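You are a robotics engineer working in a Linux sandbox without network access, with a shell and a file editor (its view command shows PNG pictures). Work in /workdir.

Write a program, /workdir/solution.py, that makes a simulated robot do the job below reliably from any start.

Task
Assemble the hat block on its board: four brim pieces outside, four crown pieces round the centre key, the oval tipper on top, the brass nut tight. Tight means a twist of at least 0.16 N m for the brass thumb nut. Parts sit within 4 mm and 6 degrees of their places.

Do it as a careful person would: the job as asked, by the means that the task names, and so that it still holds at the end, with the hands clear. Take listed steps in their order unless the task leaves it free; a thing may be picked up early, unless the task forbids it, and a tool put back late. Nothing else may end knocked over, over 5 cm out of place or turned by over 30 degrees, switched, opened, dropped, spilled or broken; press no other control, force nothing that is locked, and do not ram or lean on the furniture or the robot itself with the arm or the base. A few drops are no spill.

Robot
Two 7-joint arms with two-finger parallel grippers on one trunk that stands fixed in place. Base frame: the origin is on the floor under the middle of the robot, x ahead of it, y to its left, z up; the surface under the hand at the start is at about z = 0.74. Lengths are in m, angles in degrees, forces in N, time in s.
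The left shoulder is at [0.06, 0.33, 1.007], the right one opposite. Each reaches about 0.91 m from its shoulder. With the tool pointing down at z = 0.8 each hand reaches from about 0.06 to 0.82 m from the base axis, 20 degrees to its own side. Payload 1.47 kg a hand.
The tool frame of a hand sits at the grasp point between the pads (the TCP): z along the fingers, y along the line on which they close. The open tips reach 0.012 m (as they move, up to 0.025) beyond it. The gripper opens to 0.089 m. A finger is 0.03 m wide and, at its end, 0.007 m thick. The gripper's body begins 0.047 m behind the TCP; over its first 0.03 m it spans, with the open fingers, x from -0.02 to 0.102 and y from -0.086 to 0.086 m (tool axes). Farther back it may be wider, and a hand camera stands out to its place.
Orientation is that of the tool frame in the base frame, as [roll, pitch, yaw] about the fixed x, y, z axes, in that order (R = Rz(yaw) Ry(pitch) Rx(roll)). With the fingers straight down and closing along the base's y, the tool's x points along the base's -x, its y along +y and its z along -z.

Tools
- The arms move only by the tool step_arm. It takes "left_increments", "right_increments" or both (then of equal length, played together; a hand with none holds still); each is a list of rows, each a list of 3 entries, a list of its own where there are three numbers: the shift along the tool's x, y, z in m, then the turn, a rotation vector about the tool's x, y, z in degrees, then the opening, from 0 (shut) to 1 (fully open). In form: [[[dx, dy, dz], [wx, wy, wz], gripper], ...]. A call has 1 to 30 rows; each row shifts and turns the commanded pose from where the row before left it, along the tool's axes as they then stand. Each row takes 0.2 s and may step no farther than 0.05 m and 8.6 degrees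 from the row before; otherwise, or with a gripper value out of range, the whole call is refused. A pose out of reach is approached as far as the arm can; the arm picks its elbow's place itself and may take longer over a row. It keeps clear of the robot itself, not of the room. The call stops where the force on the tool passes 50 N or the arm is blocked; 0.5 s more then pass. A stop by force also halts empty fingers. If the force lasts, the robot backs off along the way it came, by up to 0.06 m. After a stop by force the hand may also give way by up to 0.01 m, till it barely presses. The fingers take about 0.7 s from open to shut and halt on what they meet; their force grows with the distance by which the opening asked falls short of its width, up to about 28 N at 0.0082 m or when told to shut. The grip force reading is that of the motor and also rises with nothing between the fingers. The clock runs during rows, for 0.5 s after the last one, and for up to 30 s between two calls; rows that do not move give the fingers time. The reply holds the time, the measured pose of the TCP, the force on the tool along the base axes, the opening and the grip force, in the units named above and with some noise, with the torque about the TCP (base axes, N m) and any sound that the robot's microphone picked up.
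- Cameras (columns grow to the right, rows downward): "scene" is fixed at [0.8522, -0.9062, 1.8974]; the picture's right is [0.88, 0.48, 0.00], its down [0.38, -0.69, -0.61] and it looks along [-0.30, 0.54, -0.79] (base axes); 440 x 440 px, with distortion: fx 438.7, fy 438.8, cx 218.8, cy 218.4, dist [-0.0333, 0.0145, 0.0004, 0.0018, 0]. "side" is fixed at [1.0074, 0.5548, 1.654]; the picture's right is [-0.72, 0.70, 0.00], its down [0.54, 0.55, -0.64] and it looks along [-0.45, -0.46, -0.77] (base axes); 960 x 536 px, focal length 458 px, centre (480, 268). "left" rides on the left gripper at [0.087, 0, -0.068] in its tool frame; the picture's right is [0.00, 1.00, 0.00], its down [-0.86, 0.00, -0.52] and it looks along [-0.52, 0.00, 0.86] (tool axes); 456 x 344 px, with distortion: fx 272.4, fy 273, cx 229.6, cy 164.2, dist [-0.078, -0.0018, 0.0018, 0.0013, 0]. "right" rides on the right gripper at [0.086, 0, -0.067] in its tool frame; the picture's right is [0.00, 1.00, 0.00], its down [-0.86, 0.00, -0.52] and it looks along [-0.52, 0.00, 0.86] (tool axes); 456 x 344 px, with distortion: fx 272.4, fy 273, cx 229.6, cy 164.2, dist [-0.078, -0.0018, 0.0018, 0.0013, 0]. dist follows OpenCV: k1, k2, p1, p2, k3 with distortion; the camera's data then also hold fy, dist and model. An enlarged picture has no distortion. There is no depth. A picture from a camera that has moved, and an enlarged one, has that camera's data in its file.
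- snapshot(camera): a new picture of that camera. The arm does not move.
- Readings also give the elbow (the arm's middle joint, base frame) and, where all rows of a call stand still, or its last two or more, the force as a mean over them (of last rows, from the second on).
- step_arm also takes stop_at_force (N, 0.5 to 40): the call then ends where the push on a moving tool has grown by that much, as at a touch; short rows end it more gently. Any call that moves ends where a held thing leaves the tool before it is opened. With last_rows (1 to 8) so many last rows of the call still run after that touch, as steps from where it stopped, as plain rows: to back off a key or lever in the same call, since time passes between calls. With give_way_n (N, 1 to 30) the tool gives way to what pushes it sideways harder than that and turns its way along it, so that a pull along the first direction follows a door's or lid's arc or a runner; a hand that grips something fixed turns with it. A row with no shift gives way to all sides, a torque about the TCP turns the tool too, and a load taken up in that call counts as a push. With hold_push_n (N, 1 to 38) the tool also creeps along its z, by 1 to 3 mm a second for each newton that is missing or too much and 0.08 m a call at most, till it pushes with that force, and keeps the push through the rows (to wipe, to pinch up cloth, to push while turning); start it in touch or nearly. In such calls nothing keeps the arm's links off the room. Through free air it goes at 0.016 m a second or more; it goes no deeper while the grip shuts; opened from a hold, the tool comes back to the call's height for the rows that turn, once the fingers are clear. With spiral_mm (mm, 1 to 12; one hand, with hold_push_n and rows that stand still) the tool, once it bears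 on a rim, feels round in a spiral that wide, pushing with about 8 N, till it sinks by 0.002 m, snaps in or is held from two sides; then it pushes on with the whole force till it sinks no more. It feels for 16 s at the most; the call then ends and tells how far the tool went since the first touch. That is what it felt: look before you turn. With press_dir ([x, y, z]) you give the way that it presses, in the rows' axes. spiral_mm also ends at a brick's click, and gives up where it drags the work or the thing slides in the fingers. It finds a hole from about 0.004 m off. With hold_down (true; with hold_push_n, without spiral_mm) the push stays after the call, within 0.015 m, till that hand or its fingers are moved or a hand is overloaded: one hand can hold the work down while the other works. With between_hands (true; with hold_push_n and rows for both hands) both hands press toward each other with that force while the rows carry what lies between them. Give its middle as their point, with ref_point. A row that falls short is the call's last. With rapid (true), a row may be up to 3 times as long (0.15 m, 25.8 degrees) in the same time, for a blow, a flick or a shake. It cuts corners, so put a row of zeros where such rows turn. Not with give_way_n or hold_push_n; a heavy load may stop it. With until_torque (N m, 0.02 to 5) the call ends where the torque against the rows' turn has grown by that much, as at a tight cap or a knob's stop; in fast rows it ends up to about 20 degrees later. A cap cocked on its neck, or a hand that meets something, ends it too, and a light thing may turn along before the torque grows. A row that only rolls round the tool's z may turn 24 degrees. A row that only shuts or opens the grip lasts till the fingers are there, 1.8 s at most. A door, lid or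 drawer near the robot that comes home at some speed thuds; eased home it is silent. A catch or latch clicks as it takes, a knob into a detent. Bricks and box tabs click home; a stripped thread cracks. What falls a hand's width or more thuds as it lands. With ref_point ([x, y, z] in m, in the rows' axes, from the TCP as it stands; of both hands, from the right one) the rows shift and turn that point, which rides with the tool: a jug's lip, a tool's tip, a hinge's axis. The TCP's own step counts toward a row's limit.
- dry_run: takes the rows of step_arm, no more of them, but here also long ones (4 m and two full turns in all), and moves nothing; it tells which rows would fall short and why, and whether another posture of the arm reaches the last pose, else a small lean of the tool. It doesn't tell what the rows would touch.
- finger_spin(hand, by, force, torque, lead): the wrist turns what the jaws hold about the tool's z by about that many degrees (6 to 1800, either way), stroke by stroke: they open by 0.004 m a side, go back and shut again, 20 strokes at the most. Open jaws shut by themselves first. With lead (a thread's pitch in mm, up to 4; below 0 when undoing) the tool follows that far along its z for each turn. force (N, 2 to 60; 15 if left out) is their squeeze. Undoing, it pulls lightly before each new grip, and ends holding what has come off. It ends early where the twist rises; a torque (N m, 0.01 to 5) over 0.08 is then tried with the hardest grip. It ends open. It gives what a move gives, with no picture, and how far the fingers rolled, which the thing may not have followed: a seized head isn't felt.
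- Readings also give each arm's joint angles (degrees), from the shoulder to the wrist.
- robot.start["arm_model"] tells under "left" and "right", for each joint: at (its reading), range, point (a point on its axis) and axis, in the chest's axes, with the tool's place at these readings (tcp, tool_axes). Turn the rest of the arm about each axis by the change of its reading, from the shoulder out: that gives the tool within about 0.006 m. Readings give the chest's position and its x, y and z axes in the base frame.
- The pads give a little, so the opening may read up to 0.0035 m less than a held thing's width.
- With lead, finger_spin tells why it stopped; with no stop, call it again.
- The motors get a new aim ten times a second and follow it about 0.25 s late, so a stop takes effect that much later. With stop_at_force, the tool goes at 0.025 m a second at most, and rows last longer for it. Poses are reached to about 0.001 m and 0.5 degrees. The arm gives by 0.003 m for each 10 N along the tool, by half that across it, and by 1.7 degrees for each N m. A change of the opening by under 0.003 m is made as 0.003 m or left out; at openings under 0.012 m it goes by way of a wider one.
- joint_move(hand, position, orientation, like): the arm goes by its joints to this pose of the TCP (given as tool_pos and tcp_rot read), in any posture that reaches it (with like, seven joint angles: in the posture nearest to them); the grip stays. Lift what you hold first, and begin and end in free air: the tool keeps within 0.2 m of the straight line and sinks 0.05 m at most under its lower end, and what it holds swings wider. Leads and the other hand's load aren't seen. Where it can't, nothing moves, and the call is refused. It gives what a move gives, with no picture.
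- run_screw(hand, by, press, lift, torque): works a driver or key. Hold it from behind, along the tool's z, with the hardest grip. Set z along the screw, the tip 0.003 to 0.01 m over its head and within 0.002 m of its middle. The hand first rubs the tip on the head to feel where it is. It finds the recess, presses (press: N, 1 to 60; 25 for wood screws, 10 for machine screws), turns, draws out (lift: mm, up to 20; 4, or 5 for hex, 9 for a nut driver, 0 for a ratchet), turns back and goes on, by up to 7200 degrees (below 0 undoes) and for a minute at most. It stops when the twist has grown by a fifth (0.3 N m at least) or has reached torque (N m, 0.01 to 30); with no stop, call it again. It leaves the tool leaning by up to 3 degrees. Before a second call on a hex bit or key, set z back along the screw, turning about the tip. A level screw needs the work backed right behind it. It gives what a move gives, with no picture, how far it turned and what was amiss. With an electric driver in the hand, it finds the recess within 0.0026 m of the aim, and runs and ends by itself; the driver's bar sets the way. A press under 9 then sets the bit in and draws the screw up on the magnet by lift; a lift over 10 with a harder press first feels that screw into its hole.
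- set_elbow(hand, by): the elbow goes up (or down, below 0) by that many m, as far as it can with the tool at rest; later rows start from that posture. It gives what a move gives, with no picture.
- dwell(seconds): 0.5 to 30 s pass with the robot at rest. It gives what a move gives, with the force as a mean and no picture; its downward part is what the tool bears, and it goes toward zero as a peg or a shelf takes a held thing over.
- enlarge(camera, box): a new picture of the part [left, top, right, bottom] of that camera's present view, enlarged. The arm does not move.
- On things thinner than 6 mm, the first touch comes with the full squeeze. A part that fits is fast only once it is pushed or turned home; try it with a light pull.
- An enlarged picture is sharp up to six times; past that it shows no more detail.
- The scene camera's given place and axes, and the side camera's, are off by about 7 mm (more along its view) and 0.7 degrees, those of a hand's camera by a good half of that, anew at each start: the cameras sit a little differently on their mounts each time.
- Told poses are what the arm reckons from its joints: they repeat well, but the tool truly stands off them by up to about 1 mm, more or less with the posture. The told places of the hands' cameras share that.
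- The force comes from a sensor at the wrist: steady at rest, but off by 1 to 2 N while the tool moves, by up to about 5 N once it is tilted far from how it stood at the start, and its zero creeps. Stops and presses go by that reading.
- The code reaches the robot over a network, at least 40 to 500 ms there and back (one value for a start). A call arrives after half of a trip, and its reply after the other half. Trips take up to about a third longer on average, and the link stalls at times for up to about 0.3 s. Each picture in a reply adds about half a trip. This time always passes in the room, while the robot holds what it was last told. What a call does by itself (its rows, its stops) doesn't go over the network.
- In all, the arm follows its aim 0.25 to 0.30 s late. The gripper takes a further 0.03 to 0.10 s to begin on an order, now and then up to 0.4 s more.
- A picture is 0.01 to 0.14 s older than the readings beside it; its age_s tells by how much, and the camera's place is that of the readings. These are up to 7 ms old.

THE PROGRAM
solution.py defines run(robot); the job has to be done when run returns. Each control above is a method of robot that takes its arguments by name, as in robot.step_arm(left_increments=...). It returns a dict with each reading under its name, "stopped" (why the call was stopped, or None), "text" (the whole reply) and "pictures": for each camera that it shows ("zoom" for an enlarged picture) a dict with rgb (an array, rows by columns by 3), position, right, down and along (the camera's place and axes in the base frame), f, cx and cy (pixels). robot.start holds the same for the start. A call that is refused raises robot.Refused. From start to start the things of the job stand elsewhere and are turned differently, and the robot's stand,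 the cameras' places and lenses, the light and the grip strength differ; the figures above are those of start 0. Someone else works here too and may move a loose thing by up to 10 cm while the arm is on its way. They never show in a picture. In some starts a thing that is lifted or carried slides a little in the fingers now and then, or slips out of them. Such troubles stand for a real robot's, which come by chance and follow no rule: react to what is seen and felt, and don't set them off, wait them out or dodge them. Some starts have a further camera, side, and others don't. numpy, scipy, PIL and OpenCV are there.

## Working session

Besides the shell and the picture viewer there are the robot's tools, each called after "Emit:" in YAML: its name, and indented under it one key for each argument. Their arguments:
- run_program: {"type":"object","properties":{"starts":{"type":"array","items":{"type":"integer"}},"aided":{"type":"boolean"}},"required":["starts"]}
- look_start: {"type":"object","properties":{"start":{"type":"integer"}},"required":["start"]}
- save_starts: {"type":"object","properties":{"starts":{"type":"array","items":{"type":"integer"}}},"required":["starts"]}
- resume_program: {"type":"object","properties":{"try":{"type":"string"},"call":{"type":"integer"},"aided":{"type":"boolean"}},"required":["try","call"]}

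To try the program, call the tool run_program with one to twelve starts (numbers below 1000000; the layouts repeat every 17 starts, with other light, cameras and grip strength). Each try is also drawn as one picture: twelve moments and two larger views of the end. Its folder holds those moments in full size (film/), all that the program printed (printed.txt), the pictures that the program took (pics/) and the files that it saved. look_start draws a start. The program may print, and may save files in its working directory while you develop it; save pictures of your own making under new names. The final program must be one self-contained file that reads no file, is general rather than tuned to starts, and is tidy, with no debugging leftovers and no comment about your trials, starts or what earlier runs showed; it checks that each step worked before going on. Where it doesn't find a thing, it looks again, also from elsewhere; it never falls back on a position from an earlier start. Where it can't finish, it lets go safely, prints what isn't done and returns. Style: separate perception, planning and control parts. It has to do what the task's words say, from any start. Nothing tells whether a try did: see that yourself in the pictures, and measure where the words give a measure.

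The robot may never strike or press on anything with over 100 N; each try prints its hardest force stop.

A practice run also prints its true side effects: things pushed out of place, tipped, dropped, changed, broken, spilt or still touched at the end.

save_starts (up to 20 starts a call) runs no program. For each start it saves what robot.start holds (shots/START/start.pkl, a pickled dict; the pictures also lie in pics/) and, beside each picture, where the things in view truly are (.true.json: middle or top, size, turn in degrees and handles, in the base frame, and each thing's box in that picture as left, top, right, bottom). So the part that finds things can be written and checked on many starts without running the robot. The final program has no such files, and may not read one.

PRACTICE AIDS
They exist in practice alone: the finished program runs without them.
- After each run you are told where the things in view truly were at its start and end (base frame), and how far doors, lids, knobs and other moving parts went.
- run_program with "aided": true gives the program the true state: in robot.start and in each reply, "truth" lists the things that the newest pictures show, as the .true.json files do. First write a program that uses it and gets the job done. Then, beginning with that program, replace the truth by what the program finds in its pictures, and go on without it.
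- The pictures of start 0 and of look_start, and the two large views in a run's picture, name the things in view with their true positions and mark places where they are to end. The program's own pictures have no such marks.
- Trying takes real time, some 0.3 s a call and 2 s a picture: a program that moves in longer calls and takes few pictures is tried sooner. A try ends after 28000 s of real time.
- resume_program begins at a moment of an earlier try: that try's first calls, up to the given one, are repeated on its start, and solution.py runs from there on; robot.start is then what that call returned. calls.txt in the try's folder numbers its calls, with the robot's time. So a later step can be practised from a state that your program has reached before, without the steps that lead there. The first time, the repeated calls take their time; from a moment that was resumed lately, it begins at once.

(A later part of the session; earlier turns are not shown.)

```bash
cd /workdir && cat src/5_job.py
```

```text
# ======================================================================================
# The job
# ======================================================================================

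class Job:
    """Finds the parts and mounts them one by one, looking again whenever something is amiss."""

    PATIENCE = 16
    NUDGES = np.array([(0, 0, 0), (0, 0, 0), (0.8, 0, 0), (-0.8, 0, 0), (0, 0.8, 0), (0, -0.8, 0)]) * MM

    def __init__(self, robot):
        self.rig, self.scene = Rig(robot), Scene()
        self.arm, self.grip = self.rig.arms["right"], None
        self.failures = Counter()
        self.rounds = 0
        self.tight = False

    def work(self):
        """Goes on step by step until the nut is tight, taking stock anew after each trouble."""
        self.get_bearings()
        attempts, troubled, checked = Counter(), False, False
        while not self.tight:
            attempts[len(self.scene.mounted)] += 1
            if attempts[len(self.scene.mounted)] > self.PATIENCE:
                raise Impasse("the work does not get any further")
            try:
                if troubled:
                    self.take_stock()
                if troubled or not checked:
                    self.inspect()
                troubled, checked = False, True
                self.advance()
            except Trouble as trouble:
                troubled = True
                print(f"Looking again, because {trouble}.")

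    def advance(self):
        """Makes one move towards the finished hat block."""
        shapes = self.unmounted()
        if not shapes:
            self.tighten()
            return
        move = self.plan(shapes[0])
        self.arm = self.rig.arms[move.hand]
        self.failures[move.means] += 1
        if isinstance(move, Stroke):
            self.nudge(move)
            return
        self.take(move)
        if move.seating:
            self.seat(move.goal)
            self.failures.clear()
        else:
            self.put_down(move.goal)

    def unmounted(self):
        shapes = list(PARTS)
        for thing in self.scene.mounted:
            shapes.remove(thing.shape)
        return shapes

    def finish(self):
        """Leaves the hands empty and clear of the work, and says what is not done."""
        steps = [self.put_aside] * 3 + [partial(self.rig.park, arm) for arm in self.rig.arms.values()]
        for step in steps:
            try:
                step()
            except Trouble as trouble:
                print(f"While clearing away, {trouble}.")
        for shape in self.unmounted():
            print(f"Not done: a {shape.name} is not on the board.")
        print("The hat block is assembled and its nut is tight." if self.tight else "Not done: the nut is not tight.")

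    # Looking

    def survey(self):
        views = [view for hand in HANDS for view in self.rig.tour(hand, survey_views(hand, self.rounds))]
        self.rounds += 1
        return views

    def get_bearings(self):
        """Calibrates the hands' cameras on the things on the table and finds those things."""
        views = self.survey()
        for arm in self.rig.arms.values():
            arm.camera.tint = table_tint([view for view in views if view.camera is arm.camera])
        calibrate(views, guess_things(views, [LONG_BRIM, LONG_CROWN, SHORT_BRIM] * 2), (12, 9, 6, 4, 3, 2))
        self.scene.update(views)
        calibrate(views, self.scene.things, (3, 2, 1.5, 1))
        if set(self.scene.missing()) - {HAT}:
            self.search()

    def look_around(self, point):
        """Looks at the table round a point from three sides. Returns whether the board's place is known."""
        arm = self.arm
        return self.scene.update(self.rig.tour(arm.hand, views_around(arm.hand, point, bool(arm.load))), arm.held())

    def search(self):
        """Looks over the whole table, each time from other places, until the board and the next part are found."""
        scene = self.scene
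        for _ in range(3):
            board_known = scene.update(self.survey())
            for hint in scene.hints[:2]:
                if set(scene.missing()) - {HAT}:
                    self.arm = self.rig.arms[nearest_hand(hint)]
                    self.look_around(hint)
            missing = Counter(scene.missing())
            lacking = [shape for shape in self.unmounted()[:1] if missing[shape] == self.unmounted().count(shape)]
            if board_known and not lacking:
                return
        raise Impasse(f"the {lacking[0].name if board_known else BOARD.name} was not found")

    def take_stock(self):
        """Frees the hand and finds out where everything is now."""
        point = self.arm.pose[:3, 3]
        self.put_aside()
        if not self.look_around(point) or set(self.scene.missing()) - {HAT}:
            self.search()

    def inspect(self, newest=None):
        """Checks from above that the board is where it was and that the parts on it are in their places.

        After a part was put in, it and its like may have shifted; after a trouble, any part may have.
        """
        scene = self.scene
        self.arm.travel(overview(self.arm.hand, scene))
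        views = self.arm.look(scene.board.corners, tiles=2)
        shaken = [thing for thing in scene.mounted if thing is newest
                  or newest and {thing.shape, newest.shape} == {LONG_BRIM, SHORT_BRIM}]
        if not scene.measure_assembly(views, turn=0.3 if newest else 1 if scene.mounted else 3, shaken=shaken):
            raise Trouble("the board is not where it was")
        scene.align_board(views)
        locked = scene.on_board(TIPPER)
        for thing in scene.mounted:
            if locked and thing.shape not in (TIPPER, NUT):
                continue
            sure = sureness(views, thing, scene.things)
            if sure is not None and sure < 0.7 and thing.shape not in ON_SPINDLE:
                sure = scene.measure_part(views, thing)
            if sure is not None and sure < (0.2 if thing.shape in ON_SPINDLE and thing is not newest else 0.35):
                scene.forget(thing)
                raise Trouble(f"the {thing.shape.name} is not seen in its seat")
            if not (scene.sits_well(thing) if thing is newest else scene.sits_well(thing, 3.4 * MM, 5 * DEG)):
                scene.forget(thing)
                scene.loose.append(thing)
                print(f"The {thing.shape.name} does not sit well.")

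    def plan(self, shape):
        if not any(thing.shape is shape for thing in self.scene.loose):
            self.search()
        move = next(filter(None, possible_moves(self.scene, shape, self.failures)), None)
        if not move:
            self.failures.clear()
            self.scene.loose = [thing for thing in self.scene.loose if thing.shape is not shape and thing.standing]
            raise Trouble(f"no way was found to take the {shape.name}")
        return move

    def look_closely(self, thing, final=False):
        """Measures a part from where the hand stands, and forgets it if it is no longer there."""
        views = self.arm.look()
        sure = self.scene.measure_part(views, thing, spread=0.4 if final else 2.0)
        if final if sure is None else sure < LOOSE_SURE:
            self.scene.forget(thing)
            raise Trouble(f"the {thing.shape.name} is not where it was")
        if final and thing.shape is NUT and self.scene.lies_inverted(views, thing):
            thing.pose = thing.inverted().pose
            raise Trouble("the nut lies the other way up")

    def go_over(self, pose):
        self.arm.travel(pose)
        self.arm.glide(([pose] + rise(self.arm.hand, pose))[-1])

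    # Handling

    def take(self, move):
        """Looks at the part from close by, grips it and lifts it."""
        arm, thing, grip = self.arm, move.thing, move.grip
        way_out, self.grip = grip.way_out(thing), grip
        self.go_over(shifted(thing.pose @ grip.pose, way_out))
        self.look_closely(thing)
        arm.set_gap(move.opening)
        arm.descend(shifted(thing.pose @ grip.pose, way_out))
        self.look_closely(thing, final=True)
        arm.creep(shifted(thing.pose @ grip.pose, way_out - 0.012 * unit(way_out)))
        arm.creep(thing.pose @ grip.pose)
        arm.set_gap(0)
        self.scene.forget(thing)
        if abs(arm.gap + 1.5 * MM - grip.width) > 5 * MM:
            arm.set_gap(move.opening)
            raise Trouble(f"the fingers did not close on the {thing.shape.name} as they should")
        arm.load = Thing(thing.shape, inverse(arm.pose) @ thing.pose)
        arm.glide(shifted(arm.aim, 0.02 * UP))

    def nudge(self, stroke):
        """Tips a fallen part up or drags it, and looks how it lies then."""
        arm, thing, planned = self.arm, stroke.thing, stroke.thing.pose
        self.go_over(stroke.legs[0][1][0])
        self.look_closely(thing)
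        arm.set_gap(Stroke.GAP)
        self.scene.forget(thing)
        arm.stroke([(push, [thing.pose @ inverse(planned) @ pose for pose in poses]) for push, poses in stroke.legs])
        self.take_stock()
        self.inspect()

    def check_load(self, views):
        """Measures how the part lies in the fingers. Returns whether it was made out there."""
        held, = self.arm.held()
        if measure_held(views, held, self.arm.pose, self.scene.things) < 0.35:
            return False
        self.arm.load.pose = inverse(self.arm.pose) @ held.pose
        return True

    def has_slid(self):
        """Looks whether the part has clearly moved in the fingers since it was last measured."""
        load = self.arm.load
        before = load.pose
        self.check_load(self.arm.look())
        if (np.array(load.offset_from(before)) > (2.5 * MM, 3 * DEG)).any():
            return True
        load.pose = before
        return False

    def present_grip(self):
        return Grip(inverse(self.arm.load.pose), self.grip.width)

    def aim(self, goal):
        """Measures the part and the board from where the hand stands. Returns the seat, or None if the board has gone."""
        arm, shape, board = self.arm, self.arm.load.shape, self.scene.board.pose
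        views = arm.look(np.r_[Thing(shape, goal).corners, arm.held()[0].corners])
        if not self.check_load(views):
            raise Trouble(f"the {shape.name} is not seen in the fingers")
        if not self.scene.measure_assembly(views, arm.held()) or pose_gap(board, self.scene.board.pose)[0] > 4.5 * MM:
            return None
        seat = self.nearest_seat(goal)
        if not can_seat(arm.hand, shape, self.present_grip(), seat, self.scene, margin=-1.5 * MM):
            raise Trouble(f"the {shape.name} has to be gripped anew")
        if shape is TIPPER:
            key = self.scene.on_board(KEY).pose
            seat = flat_pose(*key[:2, 3], seat[2, 3], yaw_of(seat) + wrap(2 * (yaw_of(key) - yaw_of(seat))) / 2)
        return seat

    def nearest_seat(self, goal):
        return min(self.scene.free_seats(self.arm.load.shape), key=lambda seat: sum(pose_gap(seat, goal)))

    def hover(self, goal):
        """Carries the part to just above its seat, following the board if that was moved. Returns the seat."""
        arm, shape = self.arm, self.arm.load.shape
        for _ in range(4):
            try:
                for go in (arm.travel, arm.descend):
                    go(way_in(shape, goal)[0] @ inverse(arm.load.pose))
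                    seat = self.aim(goal)
                    if seat is None:
                        goal = self.follow_board(goal)
                        break
                    goal = seat
                else:
                    return goal
            except Touch:
                print(f"The {shape.name} touched something on its way down; lifting it again.")
        raise Trouble(f"the {shape.name} could not be brought over its seat")

    def follow_board(self, goal):
        """Finds the board anew with a part in the hand. Returns where that seat is now."""
        arm, scene = self.arm, self.scene
        print("The board is not where it was.")
        if not self.look_around(scene.board.middle) or not arm.load:
            raise Trouble("the board is not where it was")
        views = arm.look(scene.board.corners, tiles=2)
        scene.measure_assembly(views, arm.held(), turn=3)
        scene.align_board(views, arm.held())
        return self.nearest_seat(goal)

    def seat(self, goal):
        """Lowers the part in the hand into its seat, trying a little to each side if it does not go in."""
        arm, shape = self.arm, self.arm.load.shape
        goal = self.hover(goal)
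        for nudge in self.NUDGES:
            top, *way = way_in(shape, goal @ make_pose(nudge))
            ready = shifted(top, -2 * MM * UP) @ inverse(arm.load.pose)
            arm.creep(ready)
            arm.square_up(ready)
            self.lower(way)
            self.check_load(arm.look())
            held, = arm.held()
            heights = held.corners[:, 2] - Thing(shape, way[-1]).corners[:, 2]
            if heights.mean() < 2.5 * MM and heights.max() < 5 * MM:
                place = (goal if shape in ON_SPINDLE else held.pose)[:2, 3]
                self.leave_seated(Thing(shape, flat_pose(*place, way[-1][2, 3] if shape is NUT else goal[2, 3],
                                                         yaw_of(held.pose))))
                return
            print(f"The {shape.name} did not go in; trying again.")
            arm.glide(arm.toward(top))
            goal = self.aim(goal)
            if goal is None:
                raise Trouble("the board is not where it was")
        raise Trouble(f"the {shape.name} would not go into its seat")

    def lower(self, way):
        """Follows the way in until the part is down. Where it is held up, it feels round for the opening.

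        A part that fits closely round another is first pressed harder, in case it only rubs.
        """
        arm, found = self.arm, np.zeros(3)

        def above(pose):
            return arm.held()[0].pose[2, 3] > pose[2, 3] + 1.8 * MM

        for pose in [*way[:-1], shifted(way[-1], -3 * MM * UP)]:
            pose = shifted(pose, found)
            if arm.toward(pose)[2, 3] > arm.pose[2, 3] + 2 * MM or not arm.feel(arm.toward(pose), 1.5 * MM, 4):
                continue
            if not above(way[-1]) or self.has_slid():
                return
            if arm.load.shape in (KEY, TIPPER):
                arm.feel(arm.toward(pose), 1.2 * MM, 9)
            if above(pose) and above(way[-1]):
                if not arm.wiggle():
                    return
                found += (arm.held()[0].pose - pose)[:3, 3] * (1, 1, 0)

    def leave_seated(self, thing):
        """Lets go of a part in its seat and checks it. The nut is given its first turn instead.

        Crown pieces are first eased out against the lip, which leaves the most room for the key.
        """
        self.scene.mounted.append(thing)
        if thing.shape is NUT:
            self.arm.spin(360)
            return
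        if thing.shape in CROWNS:
            outward = thing.pose[:3, :3] @ unit(thing.shape.seat * (1, 1, 0))
            self.arm.feel(shifted(self.arm.aim, 2.6 * MM * outward), 1 * MM, 4)
        self.withdraw(thing, RELEASE_SPARE)
        self.inspect(thing)

    def withdraw(self, thing, spare):
        """Opens the fingers a little and draws them off the part."""
        way_out = self.present_grip().way_out(thing)
        self.arm.let_go(spare)
        self.arm.creep(shifted(self.arm.aim, way_out))

    def put_down(self, place):
        """Sets the part in the hand down on the table."""
        arm, thing = self.arm, Thing(self.arm.load.shape, place)
        arm.travel(shifted(place @ inverse(arm.load.pose), 0.02 * UP))
        self.check_load(arm.look())
        tool = place @ inverse(arm.load.pose)
        arm.descend(shifted(tool, 0.05 * UP))
        if not arm.feel(shifted(tool, 0.01 * UP)):
            arm.feel(shifted(tool, -0.02 * UP), 1.5 * MM, 4)
        if on_end(thing):
            poses, thing.pose = swivel(arm.aim, arm.held()[0])
            arm.step(poses)
        self.scene.add([thing])
        self.withdraw(thing, 6 * MM)

    def put_aside(self):
        """Puts down what a trouble has left in the hand, if possible where it can be taken anew."""
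        arm, scene = self.arm, self.scene
        if arm.load:
            arm.ascend()
            self.check_load(arm.look())
            (held,), grip = arm.held(), self.present_grip()
            handy = (handy_place(scene, arm.hand, grip, stance) for stance in stances(held))
            possible = (place for stance in stances(held) for place in places_to_put(scene, arm.hand, grip, stance))
            roomy = (shifted(resting(held.shape, held.pose), (*spot, 0)) for size in (held.shape.radius, 0.03, 0)
                     for spot in free_places(scene, size, held.middle))
            self.put_down(next(place for place in itertools.chain(handy, possible, roomy) if place is not None))

    def nut_height(self):
        """Measures how far the nut still has to go down the spindle."""
        nut = self.scene.on_board(NUT)
        height = self.scene.measure_nut(self.arm.look(nut.corners))
        if height is None:
            self.scene.forget(nut)
            raise Trouble("the nut is not on the spindle")
        return height

    def reach_for_nut(self):
        """Sets the open jaws round the nut on the spindle."""
        arm, nut = self.arm, self.scene.on_board(NUT)
        near = np.linalg.norm(arm.pose[:3, 3] - nut.middle) < 0.04
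        position = nut.pose[:3, 3] + grips_for(NUT, False)[0].pose[2, 3] * UP
        tool = tool_pose(position, split_turn(arm.pose)[0] if near else heading_of(arm.hand, position))
        if not near:
            arm.travel(tool)
            arm.set_gap(NUT_GAP)
            arm.descend(tool)
        elif pose_gap(arm.pose, tool)[0] > MM:
            arm.creep(tool)

    def tighten(self):
        """Runs the nut down until it is tight, measuring after each spell of turning how far it has come."""
        arm = self.arm
        self.reach_for_nut()
        for _ in range(6):
            height = self.nut_height()
            self.reach_for_nut()
            if arm.spin(int(np.clip(360 * height / (THREAD_LEAD * MM) + 700, 700, 1300))):
                break
        else:
            raise Trouble("the nut does not get tight")
        if self.nut_height() > 2.5 * MM:
            arm.spin(-720)
            raise Trouble("the nut bound before it was down")
        arm.creep(shifted(arm.aim, 0.04 * UP))
        self.inspect()
        self.tight = True


def run(robot):
    job = Job(robot)
    try:
        job.work()
    except Impasse as impasse:
        print(f"Giving up, because {impasse}.")
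    finally:
        job.finish()
```

```bash
cd /workdir && export OMP_NUM_THREADS=1 OPENBLAS_NUM_THREADS=1; cat dev/lib.py dev/t9.py dev/debug.py; (python3 dev/t4.py 0 1 2 3 4 5 6 7 8 > /tmp/t4a.txt 2>&1 &) ; timeout 560 python3 dev/t4.py 9 10 11 12 13 14 15 16 > /tmp/t4b.txt 2>&1; cat /tmp/t4a.txt /tmp/t4b.txt
```

```text
import sys,pickle,glob,time,os
from PIL import Image, ImageDraw
_g=globals()
for f in sorted(glob.glob('/workdir/src/*.py')): exec(compile(open(f).read(),f,'exec'),_g)
def load(s): return pickle.load(open(f'/workdir/runs/007_start{s}/data.pkl','rb'))
STARTS=[0,1,2,5,6,8,10,11,13,37]
NAMES={'block board':BOARD,'long brim piece':LONG_BRIM,'short brim piece':SHORT_BRIM,'short crown piece':SHORT_CROWN,'long crown piece':LONG_CROWN,'centre key block':KEY,'oval tipper':TIPPER,'brass thumb nut':NUT,'blocked hat':HAT}
def true_things(truth):
    out=[]
    for t in truth:
        if t['name'] not in NAMES: continue
        s=NAMES[t['name']]; P=flat_pose(0,0,0,t['yaw']*DEG); P[:3,3]=np.array(t['centre'])-P[:3,:3]@s.middle
        if abs(P[2,3]-.74)<.003: P[2,3]=.74
        out.append(Thing(s,P))
    return out
def pic(rep): return list(rep['pictures'].values())[0]
def mont(ims,out='/workdir/m1.png',cols=3,scale=1.0):
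    ims=[Image.fromarray(i).convert('RGB') for i in ims]
    w=int(max(i.width for i in ims)*scale); h=int(max(i.height for i in ims)*scale)
    W=Image.new('RGB',(w*cols,h*((len(ims)+cols-1)//cols)))
    for k,i in enumerate(ims):
        i=i.resize((int(i.width*scale),int(i.height*scale)),Image.BICUBIC)
        ImageDraw.Draw(i).text((3,3),str(k),fill=(255,255,0))
        W.paste(i,((k%cols)*w,(k//cols)*h))
    W.save(out)
def tool_of(rep,h):
    return make_pose(rep[h+'_tool_pos'],Rotation.from_euler('xyz',rep[h+'_tcp_rot'],degrees=True).as_rotvec())
def views_of(s):
    d=load(s); cams={k:Camera() for k in('left','right','scene','side')}; V=[]
    for kind,cam,mv,sn in d[1:]:
        g=[apply(tool_of(mv,cam),c) for c in gripper_solid(mv[cam+'_finger_gap']).in_view] if cam in HANDS else []
        v=View(cams[cam],pic(sn),g); v.kind=kind; v.name=cam; v.truth=true_things(sn['truth']); V.append(v)
    for k,c in cams.items(): c.tint=table_tint([v for v in V if v.name==k])
    return V,cams
def classes(v):
    im=np.zeros_like(v.rgb)
    for k,c in dict(table=(60,120,60),dark=(0,0,160),brass=(255,255,0),wood=(255,220,160),red=(255,0,0),purple=(255,0,255)).items(): im[v.colours[k]]=c
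    im[~v.clear]=v.rgb[~v.clear]; return im
def overlay(v,things,others=None,sc=2):
    im=cv2.resize(v.rgb,None,fx=sc,fy=sc,interpolation=cv2.INTER_CUBIC)
    for c in contours_of([v],things,things if others is None else others,1*MM):
        for u,s in zip(c.pixels,c.support()):
            cv2.circle(im,tuple(np.round(((u+.5)*sc-.5)*8).astype(int)),7,(0,255,255) if s>.4 else (255,0,0),-1,cv2.LINE_AA,3)
    return im
SH={s.name:s for s in (BOARD,HAT,*PARTS)}
class Shot:
    """One logged look of a debug run."""
    def __init__(s,e):
        s.n,s.hand,s.tool,s.gap,lp,off,tint,vs,s.truth,things,ln=e
        s.cam=Camera(); s.cam.offset,s.cam.tint=off,tint; g=[apply(s.tool,c) for c in gripper_solid(s.gap).in_view]; s.views=[]
        for d in vs:
            T=d['told']; s.views.append(View(s.cam,dict(rgb=d['rgb'],position=T[:3,3],right=T[:3,0],down=T[:3,1],along=T[:3,2],f=d['focal'][0],fy=d['focal'][1],cx=d['centre'][0],cy=d['centre'][1],dist=d['lens']),g))
        s.held=Thing(SH[ln],s.tool@lp) if ln else None
        s.scene=Scene()
        for nm,P,m in things:
            t=Thing(SH[nm],P)
            s.scene.mounted.append(t) if m else s.scene.add([t])
def shots(run): return {e[0]:Shot(e) for e in pickle.load(open(glob.glob(f'/workdir/runs/{run}*/views.pkl')[0],'rb'))}
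import sys, pickle, time
exec(open('/workdir/dev/lib.py').read())
SH = {s.name: s for s in (BOARD, HAT, *PARTS)}
def state(path):
    d = pickle.load(open(path, 'rb')); sc = Scene(); un = lambda L: [Thing(SH[n], p) for n, p in L]
    sc.board = Thing(BOARD, d['board']); sc.mounted, sc.loose, sc.bystanders, sc.haunts = un(d['mounted']), un(d['loose']), un(d['by']), d['haunts']
    return sc
def mv(m):
    if m is None: return 'None'
    if isinstance(m, Stroke): return 'STROKE %s %s %s slant %.0f to %s' % (m.thing.shape.name, *m.means, slant_of(m.legs[0][1][0]) / DEG, m.legs[-1][1][-1][:3, 3].round(3))
    return '%s %s c%.1f slant %.0f %s lean %.0f->%.0f' % (m.thing.shape.name, m.hand, m.grip.cost, slant_of(m.thing.pose @ m.grip.pose) / DEG, m.goal[:2, 3].round(2), lean_of(m.thing.pose) / DEG, lean_of(m.goal) / DEG)
if __name__ == '__main__':
  for p in sys.argv[1:]:
    sc = state(p)
    for t in [t for t in sc.loose if not t.standing]:
        t0 = time.time()
        print(p[-22:], t.shape.name, t.middle.round(2), '|', mv(plan_tipping(sc, t, Counter(), False)), '|', mv(plan_shift(sc, t, Counter(), False)), '|', mv(plan_dragging(sc, t, Counter())), '%.1f' % (time.time() - t0))


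# ---- dev wrapper ----
import pickle, time, traceback, os
from PIL import Image
_S = dict(n=0, t=0, truth=[], views=[])
_NAMES={'block board':BOARD,'long brim piece':LONG_BRIM,'short brim piece':SHORT_BRIM,'short crown piece':SHORT_CROWN,'long crown piece':LONG_CROWN,'centre key block':KEY,'oval tipper':TIPPER,'brass thumb nut':NUT}
_print = print
def log(*a): _print('[%d %.0f]' % (_S['n'], _S['t']), *a, flush=True)
print = lambda *a: log('SAY', *a)
def _six(P): return '(%s|%s)' % (' '.join('%.1f' % v for v in P[:3, 3] * 1e3), ' '.join('%.1f' % v for v in turn_between(np.eye(4), P) / DEG))
def _diff(A, B): return '(%s|%s)' % (' '.join('%.1f' % v for v in (A - B)[:3, 3] * 1e3), ' '.join('%.1f' % v for v in turn_between(B, A) / DEG))
def _overlay(v, things, others, sc=2):
    im = cv2.resize(v.rgb, None, fx=sc, fy=sc, interpolation=cv2.INTER_CUBIC)
    for c in contours_of([v], things, others, 1 * MM):
        for u, s in zip(c.pixels, c.support()):
            cv2.circle(im, tuple(np.round(((u + .5) * sc - .5) * 8).astype(int)), 7, (0, 255, 255) if s > .4 else (255, 0, 0), -1, cv2.LINE_AA, 3)
    return im
def _save(tag, views, things, others):
    if len(views) > 2: return
    Image.fromarray(np.hstack([cv2.resize(_overlay(v, things, others), (912, 688)) for v in views])).save('o%03d_%s.jpg' % (_S['n'], tag), quality=85)
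def _true_rel():
    T = [t for t in _S['truth'] if t['name'] in _NAMES]
    b = [t for t in T if t['name'] == 'block board']
    if not b: return ''
    b = b[0]; B = flat_pose(*b['centre'][:2], .74, b['yaw'] * DEG); out = []
    for t in T:
        s = _NAMES[t['name']]; c = apply(inverse(B), np.array(t['centre']))
        if s is BOARD or np.hypot(*c[:2]) > .16: continue
        k = min((0, 1), key=lambda k: np.linalg.norm(c * [1 - 2 * k, 1 - 2 * k, 1] - s.seat - s.middle))
        d = (c * [1 - 2 * k, 1 - 2 * k, 1] - s.seat - s.middle) * 1e3
        out.append('%s(%.1f %.1f %.1f|%.0f t%s)' % (''.join(w[0] for w in s.name.split()), *d, (t['yaw'] - b['yaw'] + 90) % 180 - 90, t.get('tilt')))
    return 'TRUE board %s %s ' % (b['centre'][:2], b['yaw']) + ' '.join(out)
class _Robot:
    def __init__(s, r): s.r = r; s.start = r.start; s.Refused = r.Refused
    def __getattr__(s, name):
        f = getattr(s.r, name)
        def g(**k):
            _S['n'] += 1
            rep = f(**k)
            _S['t'] = rep.get('time', _S['t'])
            if name in ('step_arm', 'joint_move', 'finger_spin'):
                h = k.get('hand') or [x for x in HANDS if x + '_increments' in k][0]
                M = make_pose(rep[h + '_tool_pos'], Rotation.from_euler('xyz', rep[h + '_tcp_rot'], degrees=True).as_rotvec())
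                C = _S.get('cmd' + h, M)
                if name == 'joint_move': C = make_pose(k['position'], Rotation.from_euler('xyz', k['orientation'], degrees=True).as_rotvec())
                elif name == 'step_arm' and not rep['stopped']:
                    for r in k[h + '_increments']: C = C @ make_pose(r[0], np.array(r[1]) * DEG)
                else: C = M
                _S['cmd' + h] = C; _S['e'] = _diff(M, C)
            if rep.get('truth'): _S['truth'] = rep['truth']
            if rep.get('stopped'): log('  stopped', name, rep['stopped'][:150])
            if name == 'finger_spin' or 'spiral_mm' in k: log('  spin', [l for l in rep['text'].split('\n') if not l.startswith(('left', 'right', 'chest', 'time')) or l.startswith(h + '_f') or l.startswith(h + '_t') or l.startswith(h + '_w')], rep['stopped'])
            elif 'sound' in rep.get('text', '') or 'heard' in rep.get('text', ''): log('  sound', [l for l in rep['text'].split('\n') if 'sound' in l or 'heard' in l])
            return rep
        return g
def _wrap(owner, name, after):
    f = owner[name] if isinstance(owner, dict) else getattr(owner, name)
    def g(*a, **k):
        t0 = time.process_time(); r = f(*a, **k); _S['cpu'] = time.process_time() - t0; after(r, *a, **k); return r
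    if isinstance(owner, dict): owner[name] = g
    else: setattr(owner, name, g)
Arm.force = property(lambda s: np.array(s.rig.readings[s.hand + '_wrist_force']))
def _move(m):
    if isinstance(m, Stroke): return 'STROKE %s %s %s at %s slant %.0f to %s' % (m.thing.shape.name, *m.means, m.thing.middle.round(3), slant_of(m.legs[0][1][0]) / DEG, m.legs[-1][1][-1][:3, 3].round(3))
    y, t = split_turn(m.grip.pose); return '%s %s at %s c%.1f p%.0f r%.0f g(%.0f,%.0f) o%.0f %s' % (m.thing.shape.name, m.hand, m.thing.middle[:2].round(3), m.grip.cost, t[1] / DEG, t[0] / DEG, *(m.grip.pose[:2, 3] * 1e3), m.opening * 1e3, 'seat%s' % m.goal[:2, 3].round(2) if m.seating else 'FETCH%s lean %.0f->%.0f' % (m.goal[:2, 3].round(2), lean_of(m.thing.pose) / DEG, lean_of(m.goal) / DEG))
def _plan(r, job, shape): _S['grip'] = r.grip.pose if isinstance(r, Move) else None; log('PLAN', _move(r), 'cpu %.1f' % _S['cpu'])
_SH = {s.name: s for s in (BOARD, HAT, *PARTS)}
def _dump(job):
    sc = job.scene; pk = lambda L: [(t.shape.name, t.pose) for t in L]
    pickle.dump(dict(board=sc.board and sc.board.pose, mounted=pk(sc.mounted), loose=pk(sc.loose), by=pk(sc.bystanders), haunts=sc.haunts, cams={h: (a.camera.offset, a.camera.tint) for h, a in job.rig.arms.items()}), open('state%04d.pkl' % _S['n'], 'wb'))
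def _restore(job):
    d = pickle.load(open(_RESUME, 'rb')); sc = job.scene; un = lambda L: [Thing(_SH[n], p) for n, p in L]
    sc.board = Thing(BOARD, d['board']); sc.mounted, sc.loose, sc.bystanders, sc.haunts = un(d['mounted']), un(d['loose']), un(d['by']), d['haunts']
    for h, a in job.rig.arms.items(): a.camera.offset, a.camera.tint = d['cams'][h]
    _S['n'] = int(_RESUME[-8:-4]); job.rounds = 1
    if _STOCK:
        move = next(filter(None, possible_moves(sc, job.unmounted()[0], Counter())))
        sc.forget(move.thing); job.arm = job.rig.arms[_STOCK]; _S['grip'] = move.grip.pose; job.grip = move.grip
        try: job.take_stock()
        except Trouble as t: log('TROUBLE in stock', t)
_plan0 = Job.plan
def _plan1(job, *a): _dump(job); return _plan0(job, *a)
Job.plan = _plan1
if _RESUME: Job.get_bearings = _restore
_wrap(Job, 'plan', _plan)
_wrap(Arm, 'square_up', lambda r, arm, target: log('  square', _diff(arm.pose, target)))
_wrap(Arm, 'feel', lambda r, arm, target, *a, **k: log('  feel', 'TOUCH' if r else '', _diff(arm.pose, target), 'e', _S['e'], arm.force, arm.rig.readings[arm.hand + '_joint angles'] if r else ''))
_wrap(Arm, 'set_gap', lambda r, arm, gap: log('  gap %.1f -> %.1f' % (gap * 1e3, arm.gap * 1e3), 'e', _S['e'], arm.force))
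def _look(r, arm, *a, **k):
    _S['last'] = r
    _S['views'].append((_S['n'], arm.hand, arm.pose, arm.gap, arm.load and arm.load.pose, arm.camera.offset, arm.camera.tint, [dict(rgb=v.rgb, told=v.told, focal=v.focal, centre=v.centre, lens=v.lens) for v in r], _S['truth'], [(t.shape.name, t.pose, t in _S['job'].scene.mounted) for t in _S['job'].scene.things], arm.load and arm.load.shape.name))
_wrap(Arm, 'look', _look)
def _held(r, views, held, tool, others):
    log('  held %.2f' % r, _six(inverse(tool) @ held.pose @ _S['grip']), 'cpu %.1f' % _S['cpu']); _S['held'] = held
    _save('held', views, [held], [held, *others])
_wrap(globals(), 'measure_held', _held)
def _asm(r, sc, views, held=(), **k):
    B = sc.board.pose
    log('  asm', r, '%.2f' % (sc.assembly_sureness(views, held) or 0), (B[:3, 3] * 1e3).round(1), '%.2f' % (yaw_of(B) / DEG), ' '.join(_six(inverse(min(sc.seats(t.shape), key=lambda s: sum(pose_gap(s, t.pose)))) @ t.pose).replace(' 0.0|0.0 0.0', '|').replace('-0.0', '0.0') for t in sc.mounted[-3:]), 'cpu %.1f' % _S['cpu'])
    _save('asm', views, [*sc.assembly, *held], [*sc.things, *held])
_wrap(Scene, 'measure_assembly', _asm)
def _loose(r, sc, views, thing, *a, **k):
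    if len(views) <= 2:
        log('  loose', r and '%.2f' % r, (thing.middle * 1e3).round(1), '%.1f' % (yaw_of(thing.pose) / DEG)); _save('loose', views, [thing], sc.things)
_wrap(Scene, 'measure_part', _loose)
_wrap(globals(), 'find_anyhow', lambda r, tr, shape, g: log('FALLEN', shape.name, '%.2f' % r[0], r[1] and (r[1].middle.round(3), r[1].pose[2, :3].round(2), '%.0f' % (r[1].raised * 1e3)), 'spots', np.round(tr.spots, 2).tolist(), len(g), 'TRUTH', [(t['centre'], t.get('tilt')) for t in _S['truth'] if _NAMES.get(t['name']) is shape], 'cpu %.1f' % _S['cpu']))
_wrap(Scene, 'update', lambda r, sc, views, *a: log('UPDATE', r, len(views), 'missing', [s.name for s in sc.missing(*a)], 'cpu %.1f' % _S['cpu']))
_wrap(Job, 'inspect', lambda r, job, *a: log('INSP', ' '.join('%.2f' % (sureness(_S['last'], t, job.scene.things) or -1) for t in job.scene.mounted), _true_rel()))
_wrap(Scene, 'measure_nut', lambda r, sc, views: (log('  nut', r and '%.1f' % (r * 1e3), '%.2f' % (sureness(views, sc.on_board(NUT), sc.things) or -1), _true_rel().split('tn')[-1]), _save('nut', views, sc.assembly, sc.things)))
def _say(*a):
    log('SAY', *a)
    if not a[0].startswith('Not done'): log('  TRUTH', ' '.join('%s%s y%s t%s' % (''.join(w[0] for w in t['name'].split()), t['centre'], t.get('yaw'), t.get('tilt')) for t in _S['truth'] if t['name'] in _NAMES and t.get('tilt')))
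print = _say
_wrap(Job, 'get_bearings', lambda r, job: log('CAL', *[_six(a.camera.offset) for a in job.rig.arms.values()]))
_wrap(Arm, 'wiggle', lambda r, arm: log('  WIGGLE', r, arm.force))
_init = Job.__init__
def _new(self, robot): _S['job'] = self; _init(self, robot)
Job.__init__ = _new
_run = run
def run(robot):
    try: _run(_Robot(robot))
    except Exception: _print(traceback.format_exc())
    finally: pickle.dump(_S['views'], open('views.pkl', 'wb'))
    log('END', _true_rel())
    _print(' ' * 2600)
0 2s long brim l c0.0 p0 r0 at(0,11) o73  | long brim l c0.0 p0 r0 at(0,11) o73  | short bri l c0.5 p8 r-0 at(7,-1) o73  | short bri l c0.5 p-8 r-0 at(7,-1) o73  | short cro r c0.0 p0 r0 at(-4,-0) o77  | short cro r c0.0 p0 r0 at(-4,0) o77  | long crow r c0.7 p-8 r-0 at(9,3) o75  | long crow r c0.7 p-8 r-0 at(9,3) o75  | centre ke r c0.0 p0 r0 at(0,-0) o44  | tipper r c0.0 p0 r0 at(-0,0) o74  | thumb nut r c0.0 p0 r0 at(-0,0) o60 
1 1s 
2 1s tipper r c1.6 p22 r-0 at(2,-0) o74 
3 1s 
4 1s 
5 1s short bri l c3.9 p30 r-0 at(-3,-44) o73 
6 2s short bri l c4.5 p38 r-0 at(3,-27) o73 FETCH[0.4  0.24]
9 3s 
10 1s 
11 1s 
12 1s 
13 1s short bri l c1.6 p22 r-0 at(7,2) o73 
14 1s 
15 1s 
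16 1s 
```

```bash
cd /workdir && export OMP_NUM_THREADS=1 OPENBLAS_NUM_THREADS=1; cat /tmp/t4a.txt | tail -3; ls runs/049_start124/state*; grep -n "PLAN\|SAY\|INSP" runs/049_start124/printed.txt | cut -c1-330 | sed -n 10,50p
```

```text
6 2s short bri l c4.5 p38 r-0 at(3,-27) o73 FETCH[0.4  0.24]
7 1s 
8 1s short bri l c1.5 p15 r-0 at(5,17) o73  | long crow r c0.7 p8 r-0 at(9,3) o75 FETCH[ 0.52 -0.18]
runs/049_start124/state0051.pkl
runs/049_start124/state0090.pkl
runs/049_start124/state0126.pkl
runs/049_start124/state0166.pkl
runs/049_start124/state0208.pkl
runs/049_start124/state0248.pkl
runs/049_start124/state0286.pkl
runs/049_start124/state0371.pkl
runs/049_start124/state0405.pkl
runs/049_start124/state0427.pkl
runs/049_start124/state0449.pkl
runs/049_start124/state0471.pkl
runs/049_start124/state0493.pkl
runs/049_start124/state0515.pkl
runs/049_start124/state0537.pkl
runs/049_start124/state0559.pkl
runs/049_start124/state0581.pkl
runs/049_start124/state0603.pkl
runs/049_start124/state0625.pkl
runs/049_start124/state0647.pkl
runs/049_start124/state0669.pkl
runs/049_start124/state0691.pkl
102:[208 396] PLAN short crown piece right at [ 0.44  -0.073] c0.0 p0 r0 g(-4,-0) o77 seat[0.41 0.15] cpu 0.3
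125:[248 468] INSP 0.91 0.93 0.93 0.91 0.82 TRUE board [0.476, 0.145] -3.0 lbp(0.1 0.7 -0.8|0 t0) lbp(-0.9 0.6 -0.8|1 t0) sbp(0.6 0.2 -0.8|0 t0) sbp(1.6 0.3 -0.8|0 t0) scp(1.3 0.4 -0.3|0 t0)
126:[248 468] PLAN short crown piece right at [ 0.466 -0.17 ] c0.0 p0 r0 g(-4,0) o77 seat[0.54 0.14] cpu 0.0
156:[286 535] INSP 0.91 0.93 0.91 0.90 0.82 0.73 TRUE board [0.476, 0.145] -3.0 lbp(0.1 0.7 -0.8|0 t0) lbp(-0.9 0.6 -0.8|1 t0) sbp(0.6 0.2 -0.8|0 t0) sbp(1.6 0.3 -0.8|0 t0) scp(1.3 0.4 -0.3|0 t0) scp(0.4 -0.6 -0.3|0 t0)
157:[286 535] PLAN long crown piece right at [ 0.615 -0.334] c0.3 p0 r0 g(-14,3) o75 seat[0.47 0.09] cpu 0.2
182:[318 613] SAY The long crown piece did not go in; trying again.
198:[333 650] SAY The long crown piece did not go in; trying again.
217:[349 679] SAY The long crown piece did not go in; trying again.
238:[371 715] SAY The short crown piece does not sit well.
240:[371 715] SAY The short crown piece does not sit well.
242:[371 715] INSP 0.82 0.94 0.91 0.89 0.87 TRUE board [0.476, 0.145] -3.0 lbp(0.1 0.7 -0.8|0 t0) lbp(-0.9 0.6 -0.8|1 t0) sbp(0.6 0.2 -0.8|0 t0) sbp(1.6 0.3 -0.8|0 t0) scp(-0.4 -4.7 -0.3|-1 t0) scp(-3.0 7.2 -0.3|-2 t0) lcp(1.2 -1.1 -0.3|0 t0)
243:[371 715] PLAN long crown piece left at [0.472 0.091] c5.3 p15 r13 g(1,4) o58 FETCH[0.37 0.39] lean 0->0 cpu 76.4
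251:[382 769] SAY Looking again, because the hand touched something on its way.
256:[405 799] INSP 0.78 0.93 0.91 0.88 0.90 TRUE board [0.476, 0.145] -3.0 lbp(0.1 0.7 -0.8|0 t0) lbp(-0.9 0.6 -0.8|1 t0) sbp(0.6 0.2 -0.8|0 t0) sbp(1.6 0.3 -0.8|0 t0) scp(-0.4 -4.7 -0.3|-1 t0) scp(-3.0 7.2 -0.3|-2 t0) lcp(1.2 -1.1 -0.3|0 t0)
257:[405 799] SAY Looking again, because no way was found to take the short crown piece.
264:[427 866] INSP 0.78 0.93 0.91 0.89 0.92 TRUE board [0.476, 0.145] -3.0 lbp(0.1 0.7 -0.8|0 t0) lbp(-0.9 0.6 -0.8|1 t0) sbp(0.6 0.2 -0.8|0 t0) sbp(1.6 0.3 -0.8|0 t0) scp(-0.4 -4.7 -0.3|-1 t0) scp(-3.0 7.2 -0.3|-2 t0) lcp(1.2 -1.1 -0.3|0 t0)
265:[427 866] SAY Looking again, because no way was found to take the short crown piece.
272:[449 935] INSP 0.78 0.93 0.91 0.89 0.90 TRUE board [0.476, 0.145] -3.0 lbp(0.1 0.7 -0.8|0 t0) lbp(-0.9 0.6 -0.8|1 t0) sbp(0.6 0.2 -0.8|0 t0) sbp(1.6 0.3 -0.8|0 t0) scp(-0.4 -4.7 -0.3|-1 t0) scp(-3.0 7.2 -0.3|-2 t0) lcp(1.2 -1.1 -0.3|0 t0)
273:[449 935] SAY Looking again, because no way was found to take the short crown piece.
280:[471 1003] INSP 0.78 0.93 0.91 0.89 0.92 TRUE board [0.476, 0.145] -3.0 lbp(0.1 0.7 -0.8|0 t0) lbp(-0.9 0.6 -0.8|1 t0) sbp(0.6 0.2 -0.8|0 t0) sbp(1.6 0.3 -0.8|0 t0) scp(-0.4 -4.7 -0.3|-1 t0) scp(-3.0 7.2 -0.3|-2 t0) lcp(1.2 -1.1 -0.3|0 t0)
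281:[471 1003] SAY Looking again, because no way was found to take the short crown piece.
288:[493 1070] INSP 0.78 0.93 0.91 0.89 0.91 TRUE board [0.476, 0.145] -3.0 lbp(0.1 0.7 -0.8|0 t0) lbp(-0.9 0.6 -0.8|1 t0) sbp(0.6 0.2 -0.8|0 t0) sbp(1.6 0.3 -0.8|0 t0) scp(-0.4 -4.7 -0.3|-1 t0) scp(-3.0 7.2 -0.3|-2 t0) lcp(1.2 -1.1 -0.3|0 t0)
289:[493 1070] SAY Looking again, because no way was found to take the short crown piece.
296:[515 1136] INSP 0.78 0.93 0.90 0.89 0.91 TRUE board [0.476, 0.145] -3.0 lbp(0.1 0.7 -0.8|0 t0) lbp(-0.9 0.6 -0.8|1 t0) sbp(0.6 0.2 -0.8|0 t0) sbp(1.6 0.3 -0.8|0 t0) scp(-0.4 -4.7 -0.3|-1 t0) scp(-3.0 7.2 -0.3|-2 t0) lcp(1.2 -1.1 -0.3|0 t0)
297:[515 1136] SAY Looking again, because no way was found to take the short crown piece.
304:[537 1202] INSP 0.78 0.94 0.91 0.88 0.90 TRUE board [0.476, 0.145] -3.0 lbp(0.1 0.7 -0.8|0 t0) lbp(-0.9 0.6 -0.8|1 t0) sbp(0.6 0.2 -0.8|0 t0) sbp(1.6 0.3 -0.8|0 t0) scp(-0.4 -4.7 -0.3|-1 t0) scp(-3.0 7.2 -0.3|-2 t0) lcp(1.2 -1.1 -0.3|0 t0)
305:[537 1202] SAY Looking again, because no way was found to take the short crown piece.
312:[559 1268] INSP 0.78 0.93 0.91 0.90 0.93 TRUE board [0.476, 0.145] -3.0 lbp(0.1 0.7 -0.8|0 t0) lbp(-0.9 0.6 -0.8|1 t0) sbp(0.6 0.2 -0.8|0 t0) sbp(1.6 0.3 -0.8|0 t0) scp(-0.4 -4.7 -0.3|-1 t0) scp(-3.0 7.2 -0.3|-2 t0) lcp(1.2 -1.1 -0.3|0 t0)
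313:[559 1268] SAY Looking again, because no way was found to take the short crown piece.
320:[581 1336] INSP 0.78 0.94 0.91 0.89 0.90 TRUE board [0.476, 0.145] -3.0 lbp(0.1 0.7 -0.8|0 t0) lbp(-0.9 0.6 -0.8|1 t0) sbp(0.6 0.2 -0.8|0 t0) sbp(1.6 0.3 -0.8|0 t0) scp(-0.4 -4.7 -0.3|-1 t0) scp(-3.0 7.2 -0.3|-2 t0) lcp(1.2 -1.1 -0.3|0 t0)
321:[581 1336] SAY Looking again, because no way was found to take the short crown piece.
328:[603 1403] INSP 0.79 0.93 0.91 0.89 0.92 TRUE board [0.476, 0.145] -3.0 lbp(0.1 0.7 -0.8|0 t0) lbp(-0.9 0.6 -0.8|1 t0) sbp(0.6 0.2 -0.8|0 t0) sbp(1.6 0.3 -0.8|0 t0) scp(-0.4 -4.7 -0.3|-1 t0) scp(-3.0 7.2 -0.3|-2 t0) lcp(1.2 -1.1 -0.3|0 t0)
329:[603 1403] SAY Looking again, because no way was found to take the short crown piece.
336:[625 1470] INSP 0.79 0.94 0.90 0.89 0.91 TRUE board [0.476, 0.145] -3.0 lbp(0.1 0.7 -0.8|0 t0) lbp(-0.9 0.6 -0.8|1 t0) sbp(0.6 0.2 -0.8|0 t0) sbp(1.6 0.3 -0.8|0 t0) scp(-0.4 -4.7 -0.3|-1 t0) scp(-3.0 7.2 -0.3|-2 t0) lcp(1.2 -1.1 -0.3|0 t0)
337:[625 1470] SAY Looking again, because no way was found to take the short crown piece.
344:[647 1535] INSP 0.79 0.94 0.90 0.90 0.91 TRUE board [0.476, 0.145] -3.0 lbp(0.1 0.7 -0.8|0 t0) lbp(-0.9 0.6 -0.8|1 t0) sbp(0.6 0.2 -0.8|0 t0) sbp(1.6 0.3 -0.8|0 t0) scp(-0.4 -4.7 -0.3|-1 t0) scp(-3.0 7.2 -0.3|-2 t0) lcp(1.2 -1.1 -0.3|0 t0)
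345:[647 1535] SAY Looking again, because no way was found to take the short crown piece.
352:[669 1600] INSP 0.78 0.93 0.90 0.90 0.91 TRUE board [0.476, 0.145] -3.0 lbp(0.1 0.7 -0.8|0 t0) lbp(-0.9 0.6 -0.8|1 t0) sbp(0.6 0.2 -0.8|0 t0) sbp(1.6 0.3 -0.8|0 t0) scp(-0.4 -4.7 -0.3|-1 t0) scp(-3.0 7.2 -0.3|-2 t0) lcp(1.2 -1.1 -0.3|0 t0)
353:[669 1600] SAY Looking again, because no way was found to take the short crown piece.
360:[691 1665] INSP 0.78 0.93 0.91 0.90 0.91 TRUE board [0.476, 0.145] -3.0 lbp(0.1 0.7 -0.8|0 t0) lbp(-0.9 0.6 -0.8|1 t0) sbp(0.6 0.2 -0.8|0 t0) sbp(1.6 0.3 -0.8|0 t0) scp(-0.4 -4.7 -0.3|-1 t0) scp(-3.0 7.2 -0.3|-2 t0) lcp(1.2 -1.1 -0.3|0 t0)
361:[691 1665] SAY Looking again, because no way was found to take the short crown piece.
```

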